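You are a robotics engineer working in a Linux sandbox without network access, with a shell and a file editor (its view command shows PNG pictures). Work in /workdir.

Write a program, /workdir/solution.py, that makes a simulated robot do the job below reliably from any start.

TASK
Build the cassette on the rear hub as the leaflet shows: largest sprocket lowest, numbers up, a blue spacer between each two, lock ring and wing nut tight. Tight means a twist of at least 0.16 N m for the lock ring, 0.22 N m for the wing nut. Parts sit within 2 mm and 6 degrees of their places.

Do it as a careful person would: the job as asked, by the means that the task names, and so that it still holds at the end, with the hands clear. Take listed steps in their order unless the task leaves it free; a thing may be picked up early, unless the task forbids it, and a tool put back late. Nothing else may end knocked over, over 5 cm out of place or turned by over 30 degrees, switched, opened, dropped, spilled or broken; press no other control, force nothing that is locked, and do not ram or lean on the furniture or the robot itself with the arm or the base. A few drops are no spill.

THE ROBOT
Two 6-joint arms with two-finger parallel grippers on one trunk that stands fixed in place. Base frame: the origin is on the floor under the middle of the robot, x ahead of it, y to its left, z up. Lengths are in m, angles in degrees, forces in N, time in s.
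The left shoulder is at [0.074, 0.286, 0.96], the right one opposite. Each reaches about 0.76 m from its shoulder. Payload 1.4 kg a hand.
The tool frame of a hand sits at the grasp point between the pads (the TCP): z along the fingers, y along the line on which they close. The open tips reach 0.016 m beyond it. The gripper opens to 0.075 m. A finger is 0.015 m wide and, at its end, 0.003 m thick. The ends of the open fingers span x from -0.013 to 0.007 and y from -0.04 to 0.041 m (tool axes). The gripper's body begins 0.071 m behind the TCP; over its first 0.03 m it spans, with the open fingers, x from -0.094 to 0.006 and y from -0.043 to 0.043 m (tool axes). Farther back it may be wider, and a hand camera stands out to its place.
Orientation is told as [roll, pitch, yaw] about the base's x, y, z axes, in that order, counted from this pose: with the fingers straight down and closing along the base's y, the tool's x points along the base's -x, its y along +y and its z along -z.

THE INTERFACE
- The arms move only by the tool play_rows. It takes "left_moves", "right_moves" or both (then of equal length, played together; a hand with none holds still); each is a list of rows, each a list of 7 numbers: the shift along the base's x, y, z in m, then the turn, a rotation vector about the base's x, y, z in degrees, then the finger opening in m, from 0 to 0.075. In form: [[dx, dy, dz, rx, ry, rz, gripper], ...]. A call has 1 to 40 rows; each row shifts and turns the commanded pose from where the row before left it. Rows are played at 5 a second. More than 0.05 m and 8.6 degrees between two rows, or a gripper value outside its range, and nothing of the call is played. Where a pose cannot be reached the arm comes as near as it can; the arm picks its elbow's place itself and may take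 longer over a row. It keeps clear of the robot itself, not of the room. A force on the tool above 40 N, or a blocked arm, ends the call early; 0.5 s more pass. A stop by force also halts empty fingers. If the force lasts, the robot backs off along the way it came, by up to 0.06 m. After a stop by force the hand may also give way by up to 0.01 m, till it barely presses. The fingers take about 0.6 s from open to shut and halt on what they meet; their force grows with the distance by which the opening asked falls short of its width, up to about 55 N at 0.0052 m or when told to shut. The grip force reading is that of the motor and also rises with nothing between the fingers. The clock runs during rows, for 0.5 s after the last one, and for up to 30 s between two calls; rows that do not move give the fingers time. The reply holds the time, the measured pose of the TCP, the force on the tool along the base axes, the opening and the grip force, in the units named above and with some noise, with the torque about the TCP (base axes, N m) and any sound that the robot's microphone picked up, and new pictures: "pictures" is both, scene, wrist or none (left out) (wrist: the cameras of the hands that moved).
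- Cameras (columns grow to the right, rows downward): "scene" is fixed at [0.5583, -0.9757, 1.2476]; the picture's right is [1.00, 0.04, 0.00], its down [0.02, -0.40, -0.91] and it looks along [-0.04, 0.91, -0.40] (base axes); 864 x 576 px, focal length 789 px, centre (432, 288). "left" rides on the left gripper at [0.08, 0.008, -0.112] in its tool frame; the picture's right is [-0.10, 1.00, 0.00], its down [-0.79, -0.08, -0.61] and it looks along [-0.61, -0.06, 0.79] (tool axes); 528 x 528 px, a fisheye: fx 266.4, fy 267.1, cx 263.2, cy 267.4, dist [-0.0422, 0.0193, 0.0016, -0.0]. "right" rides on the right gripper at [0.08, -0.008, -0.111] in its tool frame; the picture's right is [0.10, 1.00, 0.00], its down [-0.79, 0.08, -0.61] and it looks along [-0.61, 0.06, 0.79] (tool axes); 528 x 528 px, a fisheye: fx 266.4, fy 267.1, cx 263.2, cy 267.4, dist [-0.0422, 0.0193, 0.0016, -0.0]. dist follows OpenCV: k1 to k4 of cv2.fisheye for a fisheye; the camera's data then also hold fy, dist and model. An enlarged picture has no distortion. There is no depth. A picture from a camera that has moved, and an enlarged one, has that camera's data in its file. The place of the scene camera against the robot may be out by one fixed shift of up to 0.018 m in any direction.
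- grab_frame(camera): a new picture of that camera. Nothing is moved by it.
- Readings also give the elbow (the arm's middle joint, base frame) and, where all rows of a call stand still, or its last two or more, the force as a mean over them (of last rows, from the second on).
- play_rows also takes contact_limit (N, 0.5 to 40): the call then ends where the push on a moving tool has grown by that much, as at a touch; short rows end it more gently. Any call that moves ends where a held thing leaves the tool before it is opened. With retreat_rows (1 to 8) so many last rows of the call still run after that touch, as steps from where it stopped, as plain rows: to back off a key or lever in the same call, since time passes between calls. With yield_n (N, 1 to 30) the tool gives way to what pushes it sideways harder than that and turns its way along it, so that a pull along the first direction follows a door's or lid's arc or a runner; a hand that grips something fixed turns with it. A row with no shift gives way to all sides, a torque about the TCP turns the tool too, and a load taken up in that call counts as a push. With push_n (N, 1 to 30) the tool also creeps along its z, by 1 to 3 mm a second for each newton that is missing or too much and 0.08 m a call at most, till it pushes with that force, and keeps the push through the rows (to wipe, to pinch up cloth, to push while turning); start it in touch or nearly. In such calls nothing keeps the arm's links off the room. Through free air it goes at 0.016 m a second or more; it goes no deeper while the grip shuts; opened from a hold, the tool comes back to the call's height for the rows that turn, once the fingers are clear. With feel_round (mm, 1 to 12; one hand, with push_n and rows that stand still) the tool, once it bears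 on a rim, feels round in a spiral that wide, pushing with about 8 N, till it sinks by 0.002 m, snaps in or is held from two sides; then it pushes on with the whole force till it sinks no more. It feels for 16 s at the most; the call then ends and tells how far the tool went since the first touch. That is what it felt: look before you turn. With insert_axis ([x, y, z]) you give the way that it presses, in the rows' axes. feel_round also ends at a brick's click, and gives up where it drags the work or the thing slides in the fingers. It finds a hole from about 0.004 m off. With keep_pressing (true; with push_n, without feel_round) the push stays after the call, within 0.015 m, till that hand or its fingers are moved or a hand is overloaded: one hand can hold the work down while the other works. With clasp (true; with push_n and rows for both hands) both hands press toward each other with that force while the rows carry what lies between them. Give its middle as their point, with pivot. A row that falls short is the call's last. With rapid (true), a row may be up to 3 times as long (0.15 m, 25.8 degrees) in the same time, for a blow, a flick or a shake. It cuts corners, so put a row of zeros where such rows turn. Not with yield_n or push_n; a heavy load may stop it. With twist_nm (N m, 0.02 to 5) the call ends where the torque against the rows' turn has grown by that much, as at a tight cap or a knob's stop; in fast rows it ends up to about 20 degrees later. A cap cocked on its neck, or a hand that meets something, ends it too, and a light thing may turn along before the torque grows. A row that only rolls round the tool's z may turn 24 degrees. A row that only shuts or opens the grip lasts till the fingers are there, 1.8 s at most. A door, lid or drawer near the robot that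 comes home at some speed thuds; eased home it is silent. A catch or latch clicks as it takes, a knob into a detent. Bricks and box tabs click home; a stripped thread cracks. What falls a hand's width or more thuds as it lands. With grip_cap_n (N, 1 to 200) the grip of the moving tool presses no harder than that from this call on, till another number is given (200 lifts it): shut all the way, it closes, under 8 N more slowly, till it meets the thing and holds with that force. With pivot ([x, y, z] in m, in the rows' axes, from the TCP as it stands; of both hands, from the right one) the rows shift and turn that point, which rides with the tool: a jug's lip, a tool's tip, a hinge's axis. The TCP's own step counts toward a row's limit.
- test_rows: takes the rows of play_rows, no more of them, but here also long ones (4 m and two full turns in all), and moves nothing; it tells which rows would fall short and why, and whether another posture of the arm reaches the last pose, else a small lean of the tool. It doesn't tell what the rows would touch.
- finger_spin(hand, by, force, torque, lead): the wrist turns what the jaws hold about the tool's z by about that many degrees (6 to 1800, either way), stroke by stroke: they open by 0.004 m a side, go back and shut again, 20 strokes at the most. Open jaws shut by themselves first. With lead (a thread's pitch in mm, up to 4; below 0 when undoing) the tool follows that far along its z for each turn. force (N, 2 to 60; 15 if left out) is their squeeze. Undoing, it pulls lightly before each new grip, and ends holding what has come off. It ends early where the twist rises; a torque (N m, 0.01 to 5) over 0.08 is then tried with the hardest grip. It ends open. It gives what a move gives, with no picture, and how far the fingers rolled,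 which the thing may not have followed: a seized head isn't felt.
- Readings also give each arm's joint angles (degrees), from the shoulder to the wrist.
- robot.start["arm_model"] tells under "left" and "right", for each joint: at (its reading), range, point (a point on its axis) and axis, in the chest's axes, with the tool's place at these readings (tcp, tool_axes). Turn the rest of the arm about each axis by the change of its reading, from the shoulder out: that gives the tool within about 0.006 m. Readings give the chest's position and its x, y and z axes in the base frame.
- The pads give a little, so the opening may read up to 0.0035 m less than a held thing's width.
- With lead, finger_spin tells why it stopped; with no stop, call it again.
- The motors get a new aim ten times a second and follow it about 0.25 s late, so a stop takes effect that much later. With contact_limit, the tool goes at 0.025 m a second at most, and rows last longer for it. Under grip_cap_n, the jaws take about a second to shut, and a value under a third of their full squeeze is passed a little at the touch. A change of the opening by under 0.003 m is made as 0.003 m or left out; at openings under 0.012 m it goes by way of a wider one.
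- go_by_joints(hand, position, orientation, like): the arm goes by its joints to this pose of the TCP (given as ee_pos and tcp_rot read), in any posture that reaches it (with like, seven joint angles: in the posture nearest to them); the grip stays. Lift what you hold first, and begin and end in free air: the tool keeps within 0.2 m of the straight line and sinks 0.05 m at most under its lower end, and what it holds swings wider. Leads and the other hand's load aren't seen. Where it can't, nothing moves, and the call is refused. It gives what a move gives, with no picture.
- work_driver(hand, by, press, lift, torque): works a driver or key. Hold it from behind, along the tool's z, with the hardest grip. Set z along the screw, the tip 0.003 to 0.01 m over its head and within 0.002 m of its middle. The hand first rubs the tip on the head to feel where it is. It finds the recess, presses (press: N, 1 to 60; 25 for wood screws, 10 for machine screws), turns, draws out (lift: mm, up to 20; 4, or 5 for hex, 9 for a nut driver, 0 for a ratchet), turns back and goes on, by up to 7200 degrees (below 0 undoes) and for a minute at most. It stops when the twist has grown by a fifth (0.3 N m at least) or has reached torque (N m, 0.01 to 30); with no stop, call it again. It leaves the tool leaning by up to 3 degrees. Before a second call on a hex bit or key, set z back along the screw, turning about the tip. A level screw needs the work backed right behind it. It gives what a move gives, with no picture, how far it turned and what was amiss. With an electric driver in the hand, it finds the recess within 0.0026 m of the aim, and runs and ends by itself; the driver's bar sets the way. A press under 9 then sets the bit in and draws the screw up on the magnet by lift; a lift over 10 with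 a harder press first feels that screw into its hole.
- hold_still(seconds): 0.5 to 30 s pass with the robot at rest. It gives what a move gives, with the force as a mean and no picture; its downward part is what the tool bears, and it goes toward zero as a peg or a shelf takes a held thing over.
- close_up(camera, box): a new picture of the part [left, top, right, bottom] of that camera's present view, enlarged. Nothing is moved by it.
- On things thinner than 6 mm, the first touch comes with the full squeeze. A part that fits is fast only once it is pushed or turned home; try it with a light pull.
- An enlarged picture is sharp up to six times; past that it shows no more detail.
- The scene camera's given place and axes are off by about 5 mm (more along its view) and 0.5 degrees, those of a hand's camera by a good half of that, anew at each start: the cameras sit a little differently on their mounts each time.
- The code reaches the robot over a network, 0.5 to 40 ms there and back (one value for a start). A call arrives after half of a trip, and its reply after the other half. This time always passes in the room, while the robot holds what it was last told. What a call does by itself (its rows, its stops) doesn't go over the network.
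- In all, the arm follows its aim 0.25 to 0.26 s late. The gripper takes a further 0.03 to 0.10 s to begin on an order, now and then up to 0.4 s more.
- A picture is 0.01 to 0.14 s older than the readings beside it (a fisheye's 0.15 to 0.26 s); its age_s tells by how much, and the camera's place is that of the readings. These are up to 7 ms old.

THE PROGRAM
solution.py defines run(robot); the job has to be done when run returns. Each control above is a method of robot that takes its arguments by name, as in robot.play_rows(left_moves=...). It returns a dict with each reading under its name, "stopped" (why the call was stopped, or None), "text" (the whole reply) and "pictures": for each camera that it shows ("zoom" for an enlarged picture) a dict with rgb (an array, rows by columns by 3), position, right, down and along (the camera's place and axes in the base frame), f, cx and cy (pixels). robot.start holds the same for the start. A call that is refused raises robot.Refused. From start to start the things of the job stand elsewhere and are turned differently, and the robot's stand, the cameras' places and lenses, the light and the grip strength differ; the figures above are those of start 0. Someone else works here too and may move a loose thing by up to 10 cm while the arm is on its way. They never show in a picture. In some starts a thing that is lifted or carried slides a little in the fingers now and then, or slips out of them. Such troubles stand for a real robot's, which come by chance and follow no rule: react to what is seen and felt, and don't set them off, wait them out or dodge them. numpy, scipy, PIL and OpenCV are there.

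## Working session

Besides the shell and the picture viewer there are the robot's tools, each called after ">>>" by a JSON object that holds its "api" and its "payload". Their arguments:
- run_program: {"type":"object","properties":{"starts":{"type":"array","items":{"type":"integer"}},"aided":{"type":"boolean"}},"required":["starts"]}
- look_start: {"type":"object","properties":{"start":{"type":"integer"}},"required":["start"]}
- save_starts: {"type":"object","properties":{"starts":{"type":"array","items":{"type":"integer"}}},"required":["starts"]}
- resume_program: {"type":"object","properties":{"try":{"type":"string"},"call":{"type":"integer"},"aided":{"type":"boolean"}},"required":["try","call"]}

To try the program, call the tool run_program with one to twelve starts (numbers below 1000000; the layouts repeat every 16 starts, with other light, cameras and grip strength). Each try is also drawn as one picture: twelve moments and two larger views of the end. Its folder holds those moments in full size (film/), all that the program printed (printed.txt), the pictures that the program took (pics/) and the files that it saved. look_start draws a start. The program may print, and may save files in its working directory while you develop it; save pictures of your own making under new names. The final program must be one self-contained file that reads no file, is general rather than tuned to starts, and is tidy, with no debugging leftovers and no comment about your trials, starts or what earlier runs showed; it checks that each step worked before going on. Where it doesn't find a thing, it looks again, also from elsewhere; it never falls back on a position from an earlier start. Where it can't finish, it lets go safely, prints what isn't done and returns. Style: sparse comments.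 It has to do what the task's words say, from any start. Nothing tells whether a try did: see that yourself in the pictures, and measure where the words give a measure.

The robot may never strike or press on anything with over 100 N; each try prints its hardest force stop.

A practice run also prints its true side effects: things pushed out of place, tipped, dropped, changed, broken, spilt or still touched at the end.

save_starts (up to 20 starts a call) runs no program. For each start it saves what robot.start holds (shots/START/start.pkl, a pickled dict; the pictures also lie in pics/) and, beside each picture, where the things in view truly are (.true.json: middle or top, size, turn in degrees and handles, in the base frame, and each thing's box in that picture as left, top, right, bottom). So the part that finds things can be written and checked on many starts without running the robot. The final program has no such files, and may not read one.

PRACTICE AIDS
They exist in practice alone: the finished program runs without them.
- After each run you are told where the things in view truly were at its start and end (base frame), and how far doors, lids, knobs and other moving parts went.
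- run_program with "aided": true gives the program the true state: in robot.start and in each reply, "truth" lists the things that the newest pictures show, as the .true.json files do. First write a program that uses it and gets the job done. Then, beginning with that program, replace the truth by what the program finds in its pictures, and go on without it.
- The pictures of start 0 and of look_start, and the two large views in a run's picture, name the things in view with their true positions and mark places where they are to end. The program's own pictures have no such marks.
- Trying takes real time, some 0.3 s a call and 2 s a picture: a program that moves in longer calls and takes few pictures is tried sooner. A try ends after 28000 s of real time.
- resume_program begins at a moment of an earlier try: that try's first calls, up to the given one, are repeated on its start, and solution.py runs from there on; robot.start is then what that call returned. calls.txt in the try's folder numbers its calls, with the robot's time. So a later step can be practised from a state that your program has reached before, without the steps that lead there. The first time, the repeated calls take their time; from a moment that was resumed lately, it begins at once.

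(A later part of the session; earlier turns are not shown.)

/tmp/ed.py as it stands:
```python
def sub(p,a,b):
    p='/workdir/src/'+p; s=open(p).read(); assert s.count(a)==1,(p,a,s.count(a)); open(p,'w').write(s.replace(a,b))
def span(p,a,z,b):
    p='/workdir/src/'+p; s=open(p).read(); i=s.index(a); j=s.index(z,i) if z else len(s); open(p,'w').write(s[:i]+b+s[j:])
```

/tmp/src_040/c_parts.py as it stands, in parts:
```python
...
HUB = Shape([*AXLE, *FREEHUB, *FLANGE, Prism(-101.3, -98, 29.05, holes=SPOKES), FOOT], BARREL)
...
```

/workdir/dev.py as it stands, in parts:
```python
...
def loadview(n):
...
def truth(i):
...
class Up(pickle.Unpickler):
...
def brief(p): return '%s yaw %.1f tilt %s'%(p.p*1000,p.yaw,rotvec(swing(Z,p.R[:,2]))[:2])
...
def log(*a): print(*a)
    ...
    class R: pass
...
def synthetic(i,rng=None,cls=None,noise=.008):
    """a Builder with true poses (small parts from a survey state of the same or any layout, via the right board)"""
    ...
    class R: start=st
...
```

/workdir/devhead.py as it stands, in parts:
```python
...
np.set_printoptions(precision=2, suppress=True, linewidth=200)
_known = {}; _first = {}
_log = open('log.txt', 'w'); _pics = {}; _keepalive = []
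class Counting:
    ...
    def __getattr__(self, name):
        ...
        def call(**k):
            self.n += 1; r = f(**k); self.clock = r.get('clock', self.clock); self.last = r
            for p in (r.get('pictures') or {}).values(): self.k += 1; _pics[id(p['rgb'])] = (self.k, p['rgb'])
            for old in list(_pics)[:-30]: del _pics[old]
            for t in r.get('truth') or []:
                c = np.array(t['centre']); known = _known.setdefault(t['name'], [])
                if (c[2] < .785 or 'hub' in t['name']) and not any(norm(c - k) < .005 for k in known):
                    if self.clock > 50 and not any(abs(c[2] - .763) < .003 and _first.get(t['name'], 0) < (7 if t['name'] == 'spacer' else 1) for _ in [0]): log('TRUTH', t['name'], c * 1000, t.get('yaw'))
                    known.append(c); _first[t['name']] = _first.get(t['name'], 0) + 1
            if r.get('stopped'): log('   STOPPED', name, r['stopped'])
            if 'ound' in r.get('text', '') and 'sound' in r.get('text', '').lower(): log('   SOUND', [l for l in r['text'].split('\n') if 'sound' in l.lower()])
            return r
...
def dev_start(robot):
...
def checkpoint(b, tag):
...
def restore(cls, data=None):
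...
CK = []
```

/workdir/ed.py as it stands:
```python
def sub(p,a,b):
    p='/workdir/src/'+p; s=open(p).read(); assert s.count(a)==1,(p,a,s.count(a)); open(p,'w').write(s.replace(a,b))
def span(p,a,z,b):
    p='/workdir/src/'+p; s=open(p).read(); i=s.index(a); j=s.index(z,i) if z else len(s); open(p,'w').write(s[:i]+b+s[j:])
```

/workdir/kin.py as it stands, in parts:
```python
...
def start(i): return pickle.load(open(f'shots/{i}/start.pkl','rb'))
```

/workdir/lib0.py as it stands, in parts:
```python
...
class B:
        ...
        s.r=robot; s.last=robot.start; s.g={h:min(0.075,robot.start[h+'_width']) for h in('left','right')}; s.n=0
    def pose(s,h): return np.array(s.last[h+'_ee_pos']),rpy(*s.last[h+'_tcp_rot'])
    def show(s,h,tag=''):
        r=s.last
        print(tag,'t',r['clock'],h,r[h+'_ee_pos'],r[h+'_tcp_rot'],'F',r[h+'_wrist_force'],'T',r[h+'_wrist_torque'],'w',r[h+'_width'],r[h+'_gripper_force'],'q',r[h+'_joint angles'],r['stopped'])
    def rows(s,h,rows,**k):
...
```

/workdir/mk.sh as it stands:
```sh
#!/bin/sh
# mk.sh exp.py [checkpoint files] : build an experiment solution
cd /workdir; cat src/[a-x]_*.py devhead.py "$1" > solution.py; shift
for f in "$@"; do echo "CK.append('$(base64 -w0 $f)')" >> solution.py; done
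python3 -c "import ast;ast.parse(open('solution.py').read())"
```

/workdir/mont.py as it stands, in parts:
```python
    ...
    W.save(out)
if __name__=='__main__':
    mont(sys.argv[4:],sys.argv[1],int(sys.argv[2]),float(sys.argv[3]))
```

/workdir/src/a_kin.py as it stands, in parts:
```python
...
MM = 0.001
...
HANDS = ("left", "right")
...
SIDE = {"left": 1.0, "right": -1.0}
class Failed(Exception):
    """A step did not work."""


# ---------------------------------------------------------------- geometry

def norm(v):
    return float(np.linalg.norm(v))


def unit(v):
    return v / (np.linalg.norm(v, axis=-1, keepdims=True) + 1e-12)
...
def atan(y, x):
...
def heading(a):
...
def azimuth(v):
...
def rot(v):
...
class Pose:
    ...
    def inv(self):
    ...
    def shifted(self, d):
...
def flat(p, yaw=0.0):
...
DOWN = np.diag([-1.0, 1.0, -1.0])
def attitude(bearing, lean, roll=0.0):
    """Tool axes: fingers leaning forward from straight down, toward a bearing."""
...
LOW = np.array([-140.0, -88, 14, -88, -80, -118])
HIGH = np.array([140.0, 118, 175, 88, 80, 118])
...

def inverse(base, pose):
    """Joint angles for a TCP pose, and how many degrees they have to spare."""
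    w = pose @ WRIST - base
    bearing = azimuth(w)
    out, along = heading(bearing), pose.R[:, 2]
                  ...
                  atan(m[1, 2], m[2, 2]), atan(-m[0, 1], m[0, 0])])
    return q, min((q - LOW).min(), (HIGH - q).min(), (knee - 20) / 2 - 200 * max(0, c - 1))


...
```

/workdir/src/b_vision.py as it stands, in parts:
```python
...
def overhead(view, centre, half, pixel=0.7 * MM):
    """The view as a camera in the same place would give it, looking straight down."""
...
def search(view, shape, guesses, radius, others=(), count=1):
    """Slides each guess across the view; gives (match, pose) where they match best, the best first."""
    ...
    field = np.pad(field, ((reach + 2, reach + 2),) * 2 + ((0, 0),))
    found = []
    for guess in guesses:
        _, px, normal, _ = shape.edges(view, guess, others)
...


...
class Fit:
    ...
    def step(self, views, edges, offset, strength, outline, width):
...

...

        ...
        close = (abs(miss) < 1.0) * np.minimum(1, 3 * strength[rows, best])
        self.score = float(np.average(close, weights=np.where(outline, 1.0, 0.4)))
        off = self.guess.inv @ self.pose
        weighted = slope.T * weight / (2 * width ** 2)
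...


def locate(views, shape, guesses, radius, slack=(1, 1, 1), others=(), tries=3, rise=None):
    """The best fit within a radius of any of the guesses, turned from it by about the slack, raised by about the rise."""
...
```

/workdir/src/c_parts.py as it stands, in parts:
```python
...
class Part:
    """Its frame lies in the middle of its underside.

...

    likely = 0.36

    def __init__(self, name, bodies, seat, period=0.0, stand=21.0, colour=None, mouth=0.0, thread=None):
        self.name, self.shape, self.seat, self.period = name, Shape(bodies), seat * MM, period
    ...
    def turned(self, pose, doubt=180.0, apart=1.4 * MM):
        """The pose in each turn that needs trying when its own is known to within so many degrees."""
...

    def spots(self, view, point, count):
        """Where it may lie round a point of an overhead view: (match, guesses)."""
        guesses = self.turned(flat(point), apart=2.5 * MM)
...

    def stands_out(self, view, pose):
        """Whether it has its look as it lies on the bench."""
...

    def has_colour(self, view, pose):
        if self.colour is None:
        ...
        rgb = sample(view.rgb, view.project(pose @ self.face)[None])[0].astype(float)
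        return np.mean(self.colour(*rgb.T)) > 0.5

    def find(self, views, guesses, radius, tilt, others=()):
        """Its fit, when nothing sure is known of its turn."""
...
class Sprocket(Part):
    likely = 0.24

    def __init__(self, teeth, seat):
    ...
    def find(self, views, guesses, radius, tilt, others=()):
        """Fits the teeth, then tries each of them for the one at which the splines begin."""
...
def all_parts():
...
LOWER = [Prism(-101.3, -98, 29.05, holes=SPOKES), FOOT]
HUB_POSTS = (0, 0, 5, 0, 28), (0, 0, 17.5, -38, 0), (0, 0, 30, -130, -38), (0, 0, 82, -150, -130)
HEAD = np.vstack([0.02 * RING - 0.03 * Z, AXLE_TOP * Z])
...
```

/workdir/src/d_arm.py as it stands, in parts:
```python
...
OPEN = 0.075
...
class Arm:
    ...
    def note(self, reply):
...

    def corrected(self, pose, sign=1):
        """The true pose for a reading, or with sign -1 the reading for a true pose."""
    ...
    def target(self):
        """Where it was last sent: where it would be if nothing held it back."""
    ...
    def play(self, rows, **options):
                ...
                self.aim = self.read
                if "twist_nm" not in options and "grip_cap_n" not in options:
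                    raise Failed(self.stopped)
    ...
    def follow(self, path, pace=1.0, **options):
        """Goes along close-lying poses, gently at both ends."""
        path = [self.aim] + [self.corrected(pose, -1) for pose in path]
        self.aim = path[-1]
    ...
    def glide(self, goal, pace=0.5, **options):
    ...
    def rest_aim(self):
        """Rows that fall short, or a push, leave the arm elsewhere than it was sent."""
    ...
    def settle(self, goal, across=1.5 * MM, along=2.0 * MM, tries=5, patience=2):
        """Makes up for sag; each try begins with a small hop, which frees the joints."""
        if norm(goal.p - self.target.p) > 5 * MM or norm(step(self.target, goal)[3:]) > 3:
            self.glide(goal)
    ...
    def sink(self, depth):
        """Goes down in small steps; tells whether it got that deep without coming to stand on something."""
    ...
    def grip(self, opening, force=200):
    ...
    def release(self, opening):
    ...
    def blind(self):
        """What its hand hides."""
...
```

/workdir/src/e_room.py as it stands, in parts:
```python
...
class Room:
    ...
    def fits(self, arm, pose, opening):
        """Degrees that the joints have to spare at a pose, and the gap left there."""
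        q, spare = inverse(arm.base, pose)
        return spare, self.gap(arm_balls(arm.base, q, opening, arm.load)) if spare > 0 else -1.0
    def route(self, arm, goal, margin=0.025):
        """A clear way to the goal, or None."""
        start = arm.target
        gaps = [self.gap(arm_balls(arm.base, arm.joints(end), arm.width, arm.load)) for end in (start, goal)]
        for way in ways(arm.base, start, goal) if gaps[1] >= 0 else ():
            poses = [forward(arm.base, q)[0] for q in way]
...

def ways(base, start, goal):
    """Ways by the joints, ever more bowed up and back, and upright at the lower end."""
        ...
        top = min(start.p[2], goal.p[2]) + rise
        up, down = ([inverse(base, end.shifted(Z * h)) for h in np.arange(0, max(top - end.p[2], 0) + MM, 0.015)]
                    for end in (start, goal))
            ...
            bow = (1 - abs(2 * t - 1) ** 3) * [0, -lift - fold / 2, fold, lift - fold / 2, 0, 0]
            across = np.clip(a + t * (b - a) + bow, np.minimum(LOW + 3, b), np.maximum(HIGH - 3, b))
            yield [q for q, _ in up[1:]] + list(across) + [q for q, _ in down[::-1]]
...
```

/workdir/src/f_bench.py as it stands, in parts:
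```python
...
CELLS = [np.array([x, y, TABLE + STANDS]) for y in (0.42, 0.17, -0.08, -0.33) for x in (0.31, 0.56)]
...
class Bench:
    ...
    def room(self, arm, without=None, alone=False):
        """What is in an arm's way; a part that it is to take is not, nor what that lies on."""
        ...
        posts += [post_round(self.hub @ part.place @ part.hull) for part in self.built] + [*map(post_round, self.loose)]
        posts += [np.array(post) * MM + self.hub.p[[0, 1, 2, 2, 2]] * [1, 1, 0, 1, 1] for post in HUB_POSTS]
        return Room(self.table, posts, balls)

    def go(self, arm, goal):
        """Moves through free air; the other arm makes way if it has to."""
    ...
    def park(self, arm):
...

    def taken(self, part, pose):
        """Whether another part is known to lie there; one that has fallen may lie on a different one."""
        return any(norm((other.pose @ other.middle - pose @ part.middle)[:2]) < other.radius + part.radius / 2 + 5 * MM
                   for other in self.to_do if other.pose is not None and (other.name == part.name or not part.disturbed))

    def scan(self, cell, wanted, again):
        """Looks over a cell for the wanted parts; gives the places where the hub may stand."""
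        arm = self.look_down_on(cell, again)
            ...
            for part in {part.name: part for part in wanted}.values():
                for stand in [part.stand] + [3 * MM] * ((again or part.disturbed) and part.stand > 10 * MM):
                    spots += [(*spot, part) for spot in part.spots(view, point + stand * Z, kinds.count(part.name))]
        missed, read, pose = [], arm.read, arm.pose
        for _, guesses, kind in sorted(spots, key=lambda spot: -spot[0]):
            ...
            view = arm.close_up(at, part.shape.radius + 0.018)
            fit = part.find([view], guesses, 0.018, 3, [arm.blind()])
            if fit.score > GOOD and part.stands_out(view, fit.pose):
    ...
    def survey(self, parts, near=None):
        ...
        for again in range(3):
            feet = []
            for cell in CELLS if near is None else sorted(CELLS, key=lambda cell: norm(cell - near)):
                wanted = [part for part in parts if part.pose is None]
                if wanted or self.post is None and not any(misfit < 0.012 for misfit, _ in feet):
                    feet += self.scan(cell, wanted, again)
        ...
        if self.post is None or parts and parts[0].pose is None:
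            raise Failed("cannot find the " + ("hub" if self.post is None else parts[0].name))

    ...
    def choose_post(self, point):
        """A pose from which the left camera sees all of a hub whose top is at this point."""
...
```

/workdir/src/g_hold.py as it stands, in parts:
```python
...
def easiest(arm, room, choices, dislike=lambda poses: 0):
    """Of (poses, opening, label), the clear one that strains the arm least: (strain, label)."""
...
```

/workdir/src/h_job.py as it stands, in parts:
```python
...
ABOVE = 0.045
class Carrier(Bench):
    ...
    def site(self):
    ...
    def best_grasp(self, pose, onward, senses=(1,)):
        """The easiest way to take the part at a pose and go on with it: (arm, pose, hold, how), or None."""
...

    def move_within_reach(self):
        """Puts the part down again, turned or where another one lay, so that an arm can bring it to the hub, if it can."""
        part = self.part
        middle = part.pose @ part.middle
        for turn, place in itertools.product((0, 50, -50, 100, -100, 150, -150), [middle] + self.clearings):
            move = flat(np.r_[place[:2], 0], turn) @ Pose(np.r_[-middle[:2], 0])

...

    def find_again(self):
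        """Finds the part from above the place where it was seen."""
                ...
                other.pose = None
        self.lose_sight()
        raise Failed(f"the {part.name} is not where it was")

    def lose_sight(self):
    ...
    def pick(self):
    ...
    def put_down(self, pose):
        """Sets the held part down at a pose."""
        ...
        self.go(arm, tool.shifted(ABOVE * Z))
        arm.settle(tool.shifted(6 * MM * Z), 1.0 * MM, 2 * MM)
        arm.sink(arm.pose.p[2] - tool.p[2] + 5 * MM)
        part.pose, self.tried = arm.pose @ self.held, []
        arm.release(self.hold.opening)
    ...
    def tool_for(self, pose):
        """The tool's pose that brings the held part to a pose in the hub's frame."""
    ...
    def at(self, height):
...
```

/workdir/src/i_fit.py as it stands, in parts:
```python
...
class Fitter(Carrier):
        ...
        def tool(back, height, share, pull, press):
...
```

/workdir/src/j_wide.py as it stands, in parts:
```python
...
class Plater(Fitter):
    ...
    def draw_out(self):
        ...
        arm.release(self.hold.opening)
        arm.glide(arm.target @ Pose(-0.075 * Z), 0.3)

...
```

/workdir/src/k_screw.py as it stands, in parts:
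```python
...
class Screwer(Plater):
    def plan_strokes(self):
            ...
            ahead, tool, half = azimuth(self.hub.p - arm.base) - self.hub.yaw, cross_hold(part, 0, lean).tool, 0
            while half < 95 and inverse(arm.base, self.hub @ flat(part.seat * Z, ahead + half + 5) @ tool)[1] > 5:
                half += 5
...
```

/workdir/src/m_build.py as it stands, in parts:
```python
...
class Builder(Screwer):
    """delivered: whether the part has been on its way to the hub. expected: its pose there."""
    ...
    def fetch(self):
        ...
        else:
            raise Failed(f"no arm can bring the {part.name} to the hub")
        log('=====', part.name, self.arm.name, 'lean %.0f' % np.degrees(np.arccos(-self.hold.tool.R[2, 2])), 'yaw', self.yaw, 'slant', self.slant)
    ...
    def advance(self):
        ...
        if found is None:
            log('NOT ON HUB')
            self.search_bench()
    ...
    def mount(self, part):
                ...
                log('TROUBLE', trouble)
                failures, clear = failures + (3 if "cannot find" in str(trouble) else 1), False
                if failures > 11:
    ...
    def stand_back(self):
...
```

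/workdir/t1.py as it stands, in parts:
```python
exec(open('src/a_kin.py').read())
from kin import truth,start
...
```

View /tmp/m.png

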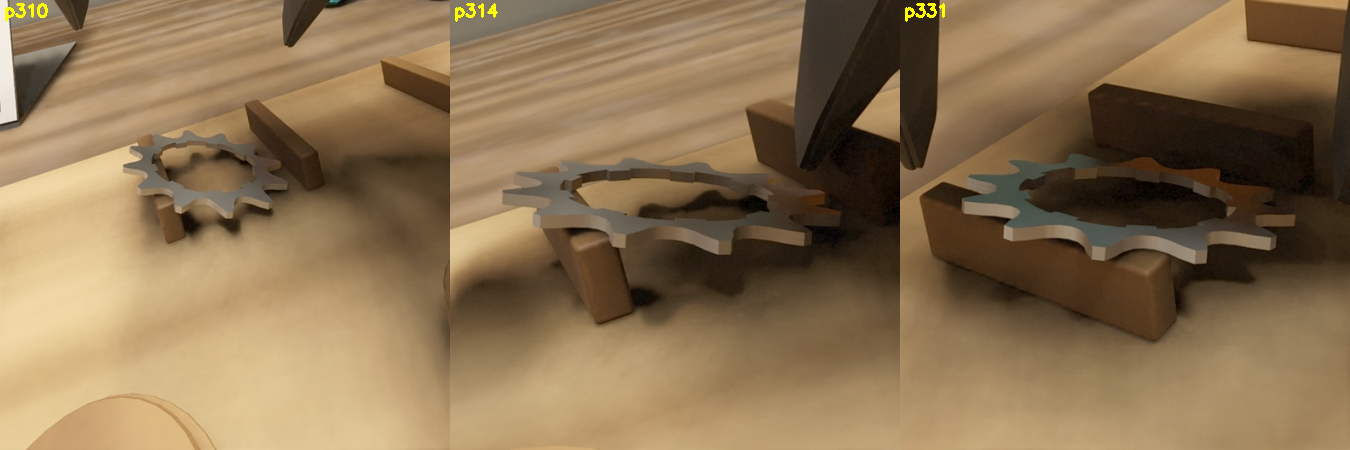

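```bash
cd /workdir && cat > /tmp/f.py <<'EOF'
exec(open('/workdir/ed.py').read())
span('c_parts.py', '    def spots(self, view, point, count):\n        """Where it may', '    def stands_out', '''    def tipped(self, pose, rings, share=1.0):
        """The pose and, if the part has fallen, rings of ever more tilted ones."""
        pace = share * np.clip(np.degrees(8 * MM / self.radius), 7, 14)
        return [pose] + [pose.turned(k * pace * axis) for k in range(1, rings * self.disturbed + 1)
                         for axis in heading(np.arange(6 * k) * 60 / k)]

    def spots(self, view, point, count):
        """Where it may lie round a point of an overhead view: (match, guesses)."""
        guesses = [turn for pose in self.tipped(flat(point), 3 if self.radius > 0.025 else 4)
                   for turn in self.turned(pose, apart=2.5 * MM)]
        found = []
        for match, pose in search(view, self.outline, guesses, 0.075, count=count + 2 * self.disturbed):
            apart = all(norm(pose.p - other.p) > self.radius / 2 for _, other in found)
            if match > self.likely and apart and self.has_colour(view, pose, 0.3 if self.disturbed else 0.5):
                found.append((match, pose))
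        return [(match, [turn for tip in self.tipped(pose, 1, 0.5) for turn in self.turned(tip, apart=self.apart)])
                for match, pose in found[:count + 2]]

''')
sub('c_parts.py', '''    def has_colour(self, view, pose):''', '''    def has_colour(self, view, pose, share=0.5):''')
sub('c_parts.py', '''np.mean(self.colour(*rgb.T)) > 0.5''', '''np.mean(self.colour(*rgb.T)) > share''')
sub('c_parts.py', '''    likely = 0.36

    def __init__(self, name''', '''    fair_match = 0.36

    def __init__(self, name''')
sub('c_parts.py', '''    likely = 0.24
''', '''    fair_match = 0.24
''')
sub('c_parts.py', '''            if match > self.likely and apart and self.has_colour(view, pose, 0.3 if self.disturbed else 0.5):
                found.append((match, pose))
        return [(match, [turn for tip in self.tipped(pose, 1, 0.5) for turn in self.turned(tip, apart=self.apart)])''',
'''            if match > strict * self.fair_match and apart and self.has_colour(view, pose, strict / 2):
                found.append((match, pose))
        return [(match, [turn for tip in self.tipped(pose, 1, 0.5) for turn in self.turned(tip, apart=1.4 * MM / strict)])''')
sub('c_parts.py', '''        found = []
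        for match, pose in search(view, self.outline''', '''        found, strict = [], 0.6 if self.disturbed else 1.0
        for match, pose in search(view, self.outline''')
sub('f_bench.py', '''                for stand in [part.stand] + [3 * MM] * ((again or part.disturbed) and part.stand > 10 * MM):
                    spots += [(*spot, part) for spot in part.spots(view, point + stand * Z, kinds.count(part.name))]
''', '''                stand = min(part.stand, 0.013) if part.disturbed else part.stand
                spots += [(*spot, part) for spot in part.spots(view, point + stand * Z, kinds.count(part.name))]
''')
sub('f_bench.py', '''part.find([view], guesses, 0.018, 3, [arm.blind()])''', '''part.find([view], guesses, 0.018, 12 if part.disturbed else 3, [arm.blind()])''')
sub('b_vision.py', '''weights=np.where(outline, 1.0, 0.4)))
''', '''weights=np.where(outline, 1.0, 0.4))) * min(1.0, len(now) / 80)
''')
sub('c_parts.py', '''HUB_POSTS = (0, 0, 5, 0, 28), (0, 0, 17.5, -38, 0), (0, 0, 30, -130, -38), (0, 0, 82, -150, -130)''',
'''HUB_POSTS = MM * np.array([(0, 0, 5, 0, 28), (0, 0, 17.5, -38, 0), (0, 0, 30, -130, -38)] + [
    (x, y, 18, -150, -130) for x in (-50, -25, 0, 25, 50) for y in (-35, -12, 12, 35)])''')
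sub('f_bench.py', '''        posts += [np.array(post) * MM + self.hub.p[[0, 1, 2, 2, 2]] * [1, 1, 0, 1, 1] for post in HUB_POSTS]
''', '''        posts += [np.r_[(self.hub @ np.r_[post[:2], 0])[:2], post[2], post[3:] + self.hub.p[2]] for post in HUB_POSTS]
''')
EOF
python3 - < /tmp/f.py; grep -n "disturbed" src/*.py | cut -c1-170
```

```text
src/c_parts.py:38:        self.pose, self.place, self.disturbed = None, None, False
src/c_parts.py:61:        return [pose] + [pose.turned(k * pace * axis) for k in range(1, rings * self.disturbed + 1)
src/c_parts.py:68:        found, strict = [], 0.6 if self.disturbed else 1.0
src/c_parts.py:69:        for match, pose in search(view, self.outline, guesses, 0.075, count=count + 2 * self.disturbed):
src/c_parts.py:105:        return 16 <= self.teeth <= 21 and not self.disturbed
src/f_bench.py:48:            at, reach = (without.pose @ without.middle)[:2], without.radius * without.disturbed
src/f_bench.py:92:                   for other in self.to_do if other.pose is not None and (other.name == part.name or not part.disturbed))
src/f_bench.py:111:                stand = min(part.stand, 0.013) if part.disturbed else part.stand
src/f_bench.py:119:            fit = part.find([view], guesses, 0.018, 12 if part.disturbed else 3, [arm.blind()])
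src/f_bench.py:126:            if part.height < 5 * MM and part.pose.tilt < 6 and not part.disturbed:
src/h_job.py:111:        if not part.disturbed:  # its board may have been moved
src/h_job.py:119:        self.last_seen, part.pose, part.disturbed = part.pose.p, None, True
src/h_job.py:160:        on_stand = part.height < 5 * MM and not part.disturbed
src/h_job.py:174:        elif not part.disturbed:
```

```bash
cd /workdir && cat > /tmp/f.py <<'EOF'
exec(open('/workdir/ed.py').read())
span('f_bench.py', '    def taken', '    def scan', '''    def taken(self, part, pose):
        """Whether another part is known to lie there; one that has fallen may lie on another."""
        return any(norm((other.pose @ other.middle - pose @ part.middle)[:2]) <
                   (part.radius * (other.name == part.name) if part.disturbed else other.radius + part.radius / 2 + 5 * MM)
                   for other in self.to_do if other.pose is not None)

''')
sub('f_bench.py', '''            feet = []
            for cell in''', '''            feet = []
            for part in parts:
                part.disturbed |= again == 2 and part.pose is None
            for cell in''')
sub('h_job.py', '''        middle = part.pose @ part.middle
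        for turn, place in itertools.product((0, 50, -50, 100, -100, 150, -150), [middle] + self.clearings):
''', '''        middle, room = part.pose @ part.middle, self.room(self.arms["left"], alone=True)
        places = [np.array([x, y]) for y in np.arange(-0.1, 0.16, 0.03) for x in np.arange(0.26, 0.5, 0.03)]
        places = [at for at in places if (cdist([at], room.posts[:, :2]) - room.posts[:, 2]).min() > 0.035]
        for turn, place in itertools.product((0, 50, -50, 100, -100, 150, -150), [middle] + self.clearings + places):
''')
sub('h_job.py', '''turned or where another one lay, so''', '''turned or at a free place, so''')
sub('h_job.py', '''        arm.settle(tool.shifted(6 * MM * Z), 1.0 * MM, 2 * MM)
        arm.sink(arm.pose.p[2] - tool.p[2] + 5 * MM)
''', '''        arm.settle(tool.shifted(9 * MM * Z), 1.0 * MM, 2 * MM)
        arm.sink(arm.pose.p[2] - tool.p[2] + 9 * MM)
''')
EOF
python3 - < /tmp/f.py
cat > /tmp/f.py <<'EOF'
from dev import *
T={}
for i in range(16):
    t=[x for x in truth(i) if 'guard' in x['name']][0]; T[i]=t['centre'][:2]
print(T)
EOF
python3 - < /tmp/f.py > /tmp/lay.txt; cat /tmp/lay.txt
cat >> devhead.py <<EOF
def layout(robot):
    L = $(cat /tmp/lay.txt)
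    g = [t for t in robot.start['truth'] if 'guard' in t['name']][0]['centre'][:2]
    return min(L, key=lambda k: norm(np.subtract(L[k], g)))
EOF
cat > exp/e24.py <<'EOF'
class Done(Exception): pass
class Dropper(Builder):
    drops = 0
    def bring(self):
        arm = self.arm; arm.rest_aim()
        if self.drops:
            Builder.bring(self); log('RECOVERED', self.part.name)
        if self.drops == 2:
            self.put_down(self.home @ flat(0 * Z, 0)) if False else None
            raise Done
        self.drops += 1
        goal = self.tool_for(self.at(ABOVE)) if self.drops == 1 else self.first_tool.shifted(ABOVE * Z) if arm is self.first_arm else (self.source @ self.hold.tool).shifted(ABOVE * Z)
        if self.drops == 1: self.first_tool, self.first_arm = self.source @ self.hold.tool, arm
        way = self.room(arm).route(arm, goal)
        if way is not None:
            k = max(2, int(len(way) * self.rng.uniform(0.1, 0.9)))
            arm.follow(way[:k])
        log('DROP', self.part.name, 0, 0, brief(arm.pose @ self.held))
        arm.grip(self.hold.opening + 0.012); arm.grip(0.004)
        raise Failed('dropped')
    def survey(self, parts, near=None):
        if near is None: return Builder.survey(self, parts)
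        for again in range(2):
            for cell in sorted(CELLS, key=lambda cell: norm(cell - near))[:3]:
                if self.part.pose is None: self.scan(cell, [self.part], again)
        if self.part.pose is None: log('TROUBLE cannot find'); raise Done
def drop_loop(robot, n):
    b = Dropper(robot); b.rng = np.random.default_rng(n)
    b.survey(b.parts); checkpoint(b, 'p0')
    order = {10: [2, 15, 16, 19, 3, 13, 17, 9, 18, 1, 4], 12: [13, 2, 19, 16, 11, 5, 15, 18, 4, 17, 3], 15: [16, 19, 15, 2, 7, 17, 13, 1, 4, 18, 5], 8: [19, 13, 2, 16, 3, 15, 17, 4, 11, 1, 18]}[n]
    for p in [b.parts[k] for k in order]:
        b.parts.remove(p); b.parts.insert(0, p); b.drops = 0
        if p.pose is None: b.last_seen = b.hub.p
        try: b.mount(p); log('ON HUB', p.name); b.built.clear()
        except Done: pass
        except Failed as t: log('GAVE UP', p.name, t)
        if len(b.arm.load):
            arm = b.arm; side = SIDE[arm.name]
            try: b.go(arm, Pose([0.2 + 0.03 * b.rng.random(), 0.66 * side, 0.80], attitude(65 * side, 20)))
            except Failed as t: log('TROUBLE', t)
            arm.release(OPEN); b.park(arm)
        b.parts.remove(p); checkpoint(b, 'q')
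        if robot.clock > 2700: break
def run(robot):
    robot=dev_start(robot); b=restore(Builder) if CK else Builder(robot)
    try:
        if not CK and layout(robot) in (10, 12, 15, 8): return drop_loop(robot, layout(robot))
        if b.hub is None: b.survey(b.parts)
        for p in b.parts[len(b.built):]:
            checkpoint(b,'p%d'%len(b.built))
            b.mount(p)
        checkpoint(b,'p%d'%len(b.built))
    except Exception: log(traceback.format_exc())
    log('RESULT',len(b.built))
    b.stand_back()
EOF
sed -n '/^def synthetic/,/^def /p' dev.py | head -20; grep -n "^def " dev.py | cut -c1-80 | tail -5
```

```text
{0: [0.65, 0.346], 1: [0.581, 0.41], 2: [0.584, 0.533], 3: [0.591, 0.484], 4: [0.491, 0.475], 5: [0.568, 0.498], 6: [0.583, 0.476], 7: [0.429, 0.489], 8: [0.501, 0.504], 9: [0.562, 0.437], 10: [0.589, 0.382], 11: [0.495, 0.427], 12: [0.565, 0.408], 13: [0.599, 0.39], 14: [0.563, 0.388], 15: [0.517, 0.523]}
def synthetic(i,rng=None,cls=None,noise=.008):
    """a Builder with true poses (small parts from a survey state of the same or any layout, via the right board)"""
    st=pickle.load(open(f'/workdir/shots/{i}/start.pkl','rb'))
    class R: start=st
    b=(cls or Builder)(R); T=truth(i); j=lambda: rng.normal(size=3)*[noise,noise,noise/3] if rng else 0
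    hub=[t for t in T if 'hub' in t['name']][0]; b.hub=flat(np.array([*hub['centre'][:2],.89])+j(),hub['yaw'])
    words={32:'thirty-two',28:'twenty-eight',24:'twenty-four',21:'twenty-one',18:'eighteen',16:'sixteen',14:'fourteen'}
    sp=[t for t in T if t['name']=='spacer']; d=j()
    for p in b.parts[:15]:
        c=[t for t in T if (words.get(getattr(p,'teeth',0),'guard') in t['name'])] if p.name!='spacer' else sp[-1:]
        if p.name=='spacer': sp=sp[:-1]
        if c: p.pose=flat(np.array([*c[0]['centre'][:2],c[0]['foot_top_z'][0]])+d+(b.hub.p[2]-.89)*Z,c[0]['yaw'])
    ref=offline('/workdir/runs/017_start4',Builder); A=np.array([ref.parts[k].pose.p for k in (7,9,11,13)]); B=np.array([b.parts[k].pose.p for k in (7,9,11,13)])
    yaw=azimuth(B[1]-B[0])-azimuth(A[1]-A[0]); M=flat(B.mean(0),yaw)@Pose(-A.mean(0))
    for k in range(15,20): q=M@ref.parts[k].pose; b.parts[k].pose=flat(q.p,q.yaw)
    return b
87:def polarity(items,sh,span=3):
101:def pics(run,ks,S=500,g=.6,cols=3,flip=True):
107:def pairs(run,ks,where='seated'):
115:def load_ck(f,cls=None):
122:def synthetic(i,rng=None,cls=None,noise=.008):
```

```bash
cd /workdir && cat > dry.py <<'EOF'
"""dry run of the logic with a perfect arm and vision that returns its guess"""
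import dev, sys, pickle, traceback
from dev import *
class Fake:
    class Refused(Exception): pass
    def __init__(s,b):
        s.b=b; s.pose={h:a.read for h,a in b.arms.items()}; s.w={h:.075 for h in HANDS}; s.t=0; s.tw=0; s.n=0
    def reply(s,stopped=None):
        d=dict(stopped=stopped,text='')
        for h in HANDS:
            m=s.pose[h].R@DOWN
            d.update({h+'_tcp_rot':[atan(m[2,1],m[2,2]),-np.degrees(np.arcsin(np.clip(m[2,0],-1,1))),atan(m[1,0],m[0,0])],h+'_ee_pos':s.pose[h].p,h+'_width':s.w[h],h+'_wrist_force':[0]*3,h+'_wrist_torque':[0]*3})
        return d
    def play_rows(s,left_moves=None,right_moves=None,**k):
        h,rows=('left',left_moves) if left_moves else ('right',right_moves); assert 1<=len(rows)<=40; s.n+=1
        for r in np.array(rows):
            if norm(r[:3])>.05 or norm(r[3:6])>8.6: print('REFUSED',r); raise s.Refused('row too long')
            s.pose[h]=Pose(s.pose[h].p+r[:3],rot(r[3:6])@s.pose[h].R); s.t+=.2
            if inverse(s.b.arms[h].base,s.pose[h])[1]<-1: s.short=getattr(s,'short',0)+1
        s.t+=.5; s.w[h]=r[6] or s.b.hold.width-.0015
        if 'twist_nm' in k:
            s.tw+=1
            if s.b.site.inv@s.pose[h]@s.b.hold.tool.inv@np.zeros(3)@Z<s.b.part.seat+.0003: return s.reply('torque')
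        return s.reply()
    def close_up(s,camera,box):
        a=s.b.arms[camera]; c=s.pose[camera]@a.given_mount
        return dict(pictures=dict(zoom=dict(rgb=np.zeros((32,32,3),np.uint8),position=c.p,right=c.R[:,0],down=c.R[:,1],along=c.R[:,2],f=900,cx=16,cy=16)))
class F:
    def __init__(s,p): s.pose,s.score=p,.9
dev.locate=lambda views,shape,guesses,*a,**k: F(guesses[len(guesses)//2] if len(guesses)<40 else guesses[0])
dev.Sprocket.find=lambda s,views,guesses,*a,**k: dev.locate(views,None,guesses)
dev.Part.has_colour=lambda *a:True
msgs=[]
dev.log=lambda *a: msgs.append(' '.join(map(str,a))) if a[0] in('TROUBLE','  MISS','NOT ON HUB') or 'STRAY' in a[0] else None
def make(i,rng=None):
    b=synthetic(i,rng); r=Fake(b)
    for a in b.arms.values(): a.robot=r
    b.go(b.arms['left'],b.choose_post(b.hub.p)); b.post,b.hub_by_readings=b.arms['left'].aim,b.hub
    return b,r
if __name__=='__main__':
  for i in map(int,sys.argv[1:]):
    b,r=make(i); msgs.clear()
    try:
        for p in b.parts: b.mount(p)
        b.stand_back()
    except Exception: traceback.print_exc(limit=-3)
    print(i,len(b.built),'t %.0f calls %d short %d'%(r.t,r.n,getattr(r,'short',0)),sorted(set(msgs))[:5])
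EOF
time python3 - 0 1 2 3 5 6 7 8 9 13 < dry.py
```

```text
0 20 t 1403 calls 938 short 15 ['  MISS 0', '  MISS 1', '  MISS 2', '  MISS 3', '  MISS 4']
1 20 t 1354 calls 924 short 20 ['  MISS 0', '  MISS 1', '  MISS 2', '  MISS 3', '  MISS 4']
2 20 t 1209 calls 829 short 26 ['  MISS 0', '  MISS 1', '  MISS 2', '  MISS 3', '  MISS 4']
3 20 t 1241 calls 836 short 25 ['  MISS 0', '  MISS 1', '  MISS 2', '  MISS 3', '  MISS 4']
5 20 t 1218 calls 829 short 7 ['  MISS 0', '  MISS 1', '  MISS 2', '  MISS 3', '  MISS 4']
6 20 t 1330 calls 957 short 13 ['  MISS 0', '  MISS 1', '  MISS 2', '  MISS 3', '  MISS 4']
7 20 t 1225 calls 829 short 3 ['  MISS 0', '  MISS 1', '  MISS 2', '  MISS 3', '  MISS 4']
8 20 t 1217 calls 829 short 7 ['  MISS 0', '  MISS 1', '  MISS 2', '  MISS 3', '  MISS 4']
9 20 t 1288 calls 896 short 38 ['  MISS 0', '  MISS 1', '  MISS 2', '  MISS 3', '  MISS 4']
13 20 t 1342 calls 919 short 32 ['  MISS 0', '  MISS 1', '  MISS 2', '  MISS 3', '  MISS 4']
real	1m34.862s
user	1m33.099s
sys	0m1.774s
```

```bash
cd /workdir && python3 - <<'EOF'
s=open('dry.py').read()
s=s.replace("s.short=getattr(s,'short',0)+1","s.note(h)")
s=s.replace("    def close_up(s,","""    def note(s,h):
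        q,sp=inverse(s.b.arms[h].base,s.pose[h]); key=(s.b.part.name[:5],'<'.join(f.name for f in traceback.extract_stack()[::-1][3:6]),'j%d'%np.minimum(q-LOW,HIGH-q).argmin())
        s.short[key]=min(s.short.get(key,0),round(sp))
    def close_up(s,""").replace("s.tw=0;","s.tw=0; s.short={};")
s=s.replace("""short %d'%(r.t,r.n,getattr(r,'short',0)),sorted(set(msgs))[:5])""","""'%(r.t,r.n),r.short,sorted(m for m in set(msgs) if 'MISS' not in m)[:5])""")
open('dry.py','w').write(s)
EOF
python3 - 0 2 6 9 13 < dry.py
```

```text
0 20 t 1403 calls 938  {('wing ', 'follow<glide<screw', 'j2'): -8, ('wing ', 'grip<release<free_hand', 'j2'): -8, ('wing ', 'follow<glide<free_hand', 'j2'): -44, ('wing ', 'follow<park<stand_back', 'j2'): -26, ('wing ', 'follow<park<stand_back', 'j3'): -5} ['TROUBLE the lock ring does not go on']
2 20 t 1209 calls 829  {('spoke', 'follow<glide<draw_out', 'j3'): -1, ('spoke', 'rest<observe<inspect', 'j3'): -1, ('32-to', 'grip<take_by_faces<lay_on', 'j3'): -1, ('28-to', 'follow<glide<draw_out', 'j3'): -2, ('28-to', 'rest<observe<inspect', 'j3'): -2, ('wing ', 'follow<glide<screw', 'j3'): -7, ('wing ', 'grip<release<free_hand', 'j3'): -7, ('wing ', 'follow<glide<free_hand', 'j3'): -26, ('wing ', 'follow<park<stand_back', 'j3'): -25, ('wing ', 'follow<park<stand_back', 'j2'): -9} ['TROUBLE the lock ring does not go on']
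6 20 t 1330 calls 957  {('wing ', 'follow<glide<screw', 'j3'): -2, ('wing ', 'grip<release<free_hand', 'j3'): -2, ('wing ', 'follow<glide<free_hand', 'j3'): -5, ('wing ', 'follow<glide<free_hand', 'j2'): -38, ('wing ', 'follow<park<stand_back', 'j2'): -18, ('wing ', 'follow<park<stand_back', 'j3'): -7} ['TROUBLE the lock ring does not go on']
9 20 t 1288 calls 896  {('lock ', 'follow<go<screw', 'j3'): -5, ('lock ', 'rest<close_up<see_on_thread', 'j3'): -5, ('lock ', 'follow<glide<screw', 'j3'): -5, ('sleev', 'grip<pick<fetch', 'j3'): -5, ('sleev', 'follow<go<pick', 'j3'): -4, ('wing ', 'follow<go<screw', 'j3'): -8, ('wing ', 'rest<close_up<see_on_thread', 'j3'): -8, ('wing ', 'follow<glide<screw', 'j3'): -21, ('wing ', 'grip<release<free_hand', 'j3'): -21, ('wing ', 'follow<glide<free_hand', 'j3'): -60, ('wing ', 'follow<park<stand_back', 'j3'): -53} ['TROUBLE the lock ring does not go on']
13 20 t 1342 calls 919  {('lock ', 'follow<go<screw', 'j3'): -3, ('lock ', 'rest<close_up<see_on_thread', 'j3'): -3, ('lock ', 'follow<glide<screw', 'j3'): -6, ('sleev', 'follow<park<go', 'j3'): -5, ('wing ', 'follow<go<screw', 'j3'): -5, ('wing ', 'rest<close_up<see_on_thread', 'j3'): -5, ('wing ', 'follow<glide<screw', 'j3'): -21, ('wing ', 'grip<release<free_hand', 'j3'): -21, ('wing ', 'follow<glide<free_hand', 'j3'): -60, ('wing ', 'follow<park<stand_back', 'j3'): -49, ('wing ', 'follow<park<stand_back', 'j2'): -12} ['TROUBLE the lock ring does not go on']
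```

```bash
cd /workdir && cat > /tmp/f.py <<'EOF'
exec(open('/workdir/ed.py').read())
sub('a_kin.py', '''def inverse(base, pose):
    """Joint angles for a TCP pose, and how many degrees they have to spare."""''', '''def inverse(base, pose, offset=0.0):
    """Joint angles for a TCP pose, and how many degrees they have to spare if they read less by an offset."""''')
sub('a_kin.py', '''min((q - LOW).min(), (HIGH - q).min(), (knee''', '''min((q - offset - LOW).min(), (HIGH - q + offset).min(), (knee''')
sub('d_arm.py', '''    def corrected(self, pose, sign=1):''', '''    def reach(self, pose):
        return inverse(self.base, pose, self.offset)

    def reachable(self, pose):
        """The pose, leant as little as it takes for the arm to get there."""
        axis = heading(azimuth(pose.p - self.base) - 90)
        leant = (pose.turned(sense * angle * axis) for angle in np.arange(0, 45, 0.5) for sense in (1, -1))
        return next((other for other in leant if self.reach(other)[1] > 1.5), pose)

    def corrected(self, pose, sign=1):''')
s=open('/workdir/src/d_arm.py').read()
s=s.replace("[self.corrected(pose, -1) for pose in path]","[self.corrected(self.reachable(pose), -1) for pose in path]")
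s=s.replace("""        if norm(goal.p - self.target.p) > 5 * MM or""","""        goal = self.reachable(goal)
        if norm(goal.p - self.target.p) > 5 * MM or""")
open('/workdir/src/d_arm.py','w').write(s)
sub('e_room.py', "q, spare = inverse(arm.base, pose)", "q, spare = arm.reach(pose)")
sub('e_room.py', "        start = arm.target\n", "        start, goal = arm.target, arm.reachable(goal)\n")
sub('e_room.py', "ways(arm.base, start, goal)", "ways(arm, start, goal)")
sub('e_room.py', "def ways(base, start, goal):", "def ways(arm, start, goal):")
sub('e_room.py', "[inverse(base, end.shifted(Z * h))", "[arm.reach(end.shifted(Z * h))")
sub('e_room.py', "np.minimum(LOW + 3, b), np.maximum(HIGH - 3, b))", "np.minimum(LOW + arm.offset + 3, b), np.maximum(HIGH + arm.offset - 3, b))")
sub('g_hold.py', "q, spare = inverse(arm.base, pose)", "q, spare = arm.reach(pose)")
sub('k_screw.py', "inverse(arm.base, self.hub @ flat(part.seat * Z, ahead + half + 5) @ tool)[1] > 5", "all(arm.reach(self.hub @ flat(part.thread.start * Z, ahead + way * (half + 5)) @ tool)[1] > 4\n                                    for way in (1, -1))")
sub('j_wide.py', "arm.glide(arm.target @ Pose(-0.075 * Z), 0.3)", "arm.glide(arm.target @ Pose(-0.065 * Z), 0.3)")
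EOF
python3 - < /tmp/f.py; grep -n "inverse(" src/*.py | cut -c1-120;  sed -i "s/if a\[0\] in('TROUBLE',/if a[0] in('STROKES','TROUBLE',/" dry.py; python3 - 0 2 6 7 9 13 < dry.py
```

```text
src/a_kin.py:136:def inverse(base, pose, offset=0.0):
src/a_kin.py:155:    q, at = inverse(base, pose)[0], pose.inv @ at
src/d_arm.py:6:ZEROED = inverse(0 * Z, Pose([0.35, 0, -0.2], DOWN))[0]
src/d_arm.py:37:        return inverse(self.base, pose)[0]
src/d_arm.py:40:        return inverse(self.base, pose, self.offset)
0 20 t 1403 calls 938  {} ['STROKES left 45 100.0', 'STROKES left 55 120.0', 'TROUBLE the lock ring does not go on']
2 20 t 1209 calls 829  {} ['STROKES left 10 190.0', 'TROUBLE the lock ring does not go on']
6 20 t 1331 calls 957  {} ['STROKES left 35 100.0', 'STROKES left 55 140.0', 'TROUBLE the lock ring does not go on']
7 20 t 1223 calls 829  {} ['STROKES left 10 190.0', 'TROUBLE the lock ring does not go on']
9 20 t 1286 calls 896  {} ['STROKES left 10 180.0', 'STROKES left 15 150.0', 'TROUBLE the lock ring does not go on']
13 20 t 1347 calls 921  {} ['STROKES left 25 130.0', 'STROKES left 30 150.0', 'TROUBLE the lock ring does not go on']
```

```bash
cd /workdir && cat > /tmp/f.py <<'EOF'
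from dev import *
import time
v=loadview('/workdir/shots/4/pics/000_left'); 
for k in (1,2,13,16):
    p=all_parts()[k]; pt=np.array([.4,0,.74]); o=overhead(v,pt+.015*Z,.15)
    for p.disturbed in (False,True):
        t=time.time(); s=p.spots(o,pt+.02*Z,1); print(p.name,p.disturbed,'%.1f'%(time.time()-t),[(round(m,2),len(g)) for m,g in s])
from dry import make,msgs
for lay,k,pose in ((3,17,Pose([.373,.268,.757],rot(90*X))),(9,18,flat([.42,.045,.74])),(9,19,Pose([.425,.06,.748],rot(58*Y)@rot(90*Z)))):
    b,r=make(lay); p=b.parts[k]; b.parts.remove(p); b.parts.insert(0,p); p.pose=pose; p.disturbed=True; msgs.clear(); t=time.time()
    try: b.mount(p)
    except Failed as e: print(e)
    print(p.name,len(b.built),r.t,time.time()-t,set(msgs))
EOF
python3 - < /tmp/f.py
```

```text
Still running in the background as job /tmp/bash_jobs.1000/e526b9d6bb41 (pid 2958).
```

```bash
cat /tmp/bash_jobs.1000/e526b9d6bb41/stdout /tmp/bash_jobs.1000/e526b9d6bb41/stderr; kill -INT -- -$(cat /tmp/bash_jobs.1000/e526b9d6bb41/pid); sleep 2; cat /tmp/bash_jobs.1000/e526b9d6bb41/stdout; tail -20 /tmp/bash_jobs.1000/e526b9d6bb41/stderr
```

```text
32-tooth sprocket False 0.1 []
32-tooth sprocket True 2.5 []
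spacer False 0.0 [(0.63, 1)]
spacer True 0.4 [(0.64, 7), (0.59, 7), (0.46, 7)]
14-tooth sprocket False 0.1 [(0.39, 11)]
14-tooth sprocket True 1.6 [(0.39, 49), (0.16, 49), (0.16, 49)]
lock ring False 0.0 []
lock ring True 1.3 [(0.38, 21), (0.36, 21), (0.35, 21)]
sleeve 1 37.8 0.5057783126831055 set()
washer 1 32.19999999999996 0.3308999538421631 set()
Traceback (most recent call last):
  File "<stdin>", line 11, in <module>
  File "solution_src", line 1961, in mount
  File "solution_src", line 1913, in advance
  File "solution_src", line 1868, in fetch
  File "solution_src", line 1402, in move_within_reach
  File "solution_src", line 1356, in best_grasp
  File "solution_src", line 1048, in room
  File "solution_src", line 1012, in post_round
KeyboardInterrupt
```

```bash
cd /workdir && cat > /tmp/g.py <<'EOF'
exec(open('/workdir/ed.py').read())
span('h_job.py', '    def move_within_reach', '    def find_again', '''    def free_places(self):
        """Where parts have stood, and a few clear places between the arms."""
        posts, places = self.room(self.arms["left"], alone=True).posts, [at[:2] for at in self.clearings]
        for y, x in itertools.product((0, 0.03, -0.03, 0.06, -0.06, 0.09, 0.12), np.arange(0.26, 0.45, 0.03)):
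            if (cdist([(x, y)], posts[:, :2]) - posts[:, 2]).min() > 0.035 and all(norm(at - (x, y)) > 0.05 for at in places):
                places.append(np.array([x, y]))
        return places[:5]

    def move_within_reach(self):
        """Puts the part down again, turned or elsewhere, so that an arm can bring it to the hub; tells if it could."""
        part, senses = self.part, (1, -1) if isinstance(self.part, Tall) else (1,)
        if self.best_grasp(part.pose, lambda *_: (0, None), senses) is None:
            return False
        middle = (part.pose @ part.middle)[:2]
        for turn, place in itertools.product((0, 50, -50, 100, -100, 150, -150), [middle] + self.free_places()):
            move = flat(np.r_[place, 0], turn) @ Pose(np.r_[-middle, 0])

            def onward(arm, pose, hold):
                tool = move @ pose @ hold.tool
                return easiest(arm, self.room(arm, part, alone=True), [([tool, tool.shifted(ABOVE * Z)], hold.opening, 0)])

            grasp = self.best_grasp(move @ part.pose, self.onto_hub) and self.best_grasp(part.pose, onward, senses)
            if grasp:
                self.arm, part.pose, self.hold, _ = grasp
                self.pick()
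                self.put_down(move @ self.source)
                return True
        return False

''')
sub('a_kin.py', '''    """A step did not work."""
''', '''    """A step did not work."""

    weight = 1


class Stuck(Failed):
    """A step did not work, and trying it again is not likely to help."""

    weight = 4
''')
sub('m_build.py', 'raise Failed(f"no arm can bring', 'raise Stuck(f"no arm can bring')
sub('f_bench.py', 'raise Failed("cannot find', 'raise Stuck("cannot find')
sub('m_build.py', '(3 if "cannot find" in str(trouble) else 1)', 'trouble.weight')
sub('m_build.py', '''        else:
            raise Stuck(''', '''        else:
            self.lose_sight()
            raise Stuck(''')
EOF
python3 - < /tmp/g.py; sed -i '/^v=loadview/,/t=time.time(); s=p.spots/d' /tmp/f.py; timeout 200 python3 - < /tmp/f.py
```

```text
sleeve 1 37.8 0.5274078845977783 set()
washer 1 32.19999999999996 0.34439849853515625 set()Traceback (most recent call last):
  File "<stdin>", line 6, in <module>
  File "solution_src", line 1977, in mount
  File "solution_src", line 1934, in advance
  File "solution_src", line 1923, in search_bench
  File "solution_src", line 1152, in survey
  File "solution_src", line 1111, in scan
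  File "solution_src", line 918, in calibrate
IndexError: list index out of range
```

```bash
cd /workdir && sed -i 's/Pose(\[0.2 + 0.03 \* b.rng.random(), 0.66 \* side, 0.80\], attitude(65 \* side, 20))/Pose([0.27, 0.70 * side, 0.83], attitude(62 * side, 25))/; /if False else None/d' exp/e24.py && cat > /tmp/f.py <<'EOF'
from dry import *
import dev
dev.checkpoint=lambda *a:None
exec(open('/workdir/exp/e24.py').read(),dev.__dict__)
dev.log=lambda *a: print(*a[:2],end='; ') if a[0] in ('TROUBLE','GAVE UP','ON HUB','RECOVERED') and 'dropped' not in str(a) else None
b,r=make(15); b.__class__=dev.Dropper; r.clock=0
b.scan=lambda cell,w,again: setattr(w[0],'pose',b.source)
b.inspect=lambda:None
s0=b.survey; b.survey=lambda parts,near=None: near is None or s0(parts,near)
dev.Dropper=lambda robot:b
dev.drop_loop(r,15); print(r.t)
EOF
timeout 200 python3 - < /tmp/f.py; ./mk.sh exp/e24.py
```

```text
RECOVERED lock ring; RECOVERED lock ring; RECOVERED wing nut; RECOVERED wing nut; RECOVERED 12-tooth sprocket; RECOVERED 12-tooth sprocket; RECOVERED spacer; RECOVERED spacer; RECOVERED 21-tooth sprocket; RECOVERED 21-tooth sprocket; RECOVERED sleeve; RECOVERED sleeve; RECOVERED 14-tooth sprocket; RECOVERED 14-tooth sprocket; RECOVERED 32-tooth sprocket; RECOVERED 32-tooth sprocket; RECOVERED spacer; RECOVERED spacer; RECOVERED washer; RECOVERED washer; RECOVERED 24-tooth sprocket; RECOVERED 24-tooth sprocket; 844.4000000000315
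```

```bash
cd /workdir && python3 - <<'EOF'
s=open('devhead.py').read()
s=s.replace("            self.n += 1; r = f(**k)","            if time.time() - T0 > LIMIT and not _keepalive: _keepalive.append(1); raise RuntimeError('out of real time')\n            self.n += 1; r = f(**k)").replace("_known = {};","T0 = time.time(); LIMIT = 9600; _known = {};")
open('devhead.py','w').write(s)
EOF
./mk.sh exp/e24.py; grep -c LIMIT solution.py
```

```text
2
```

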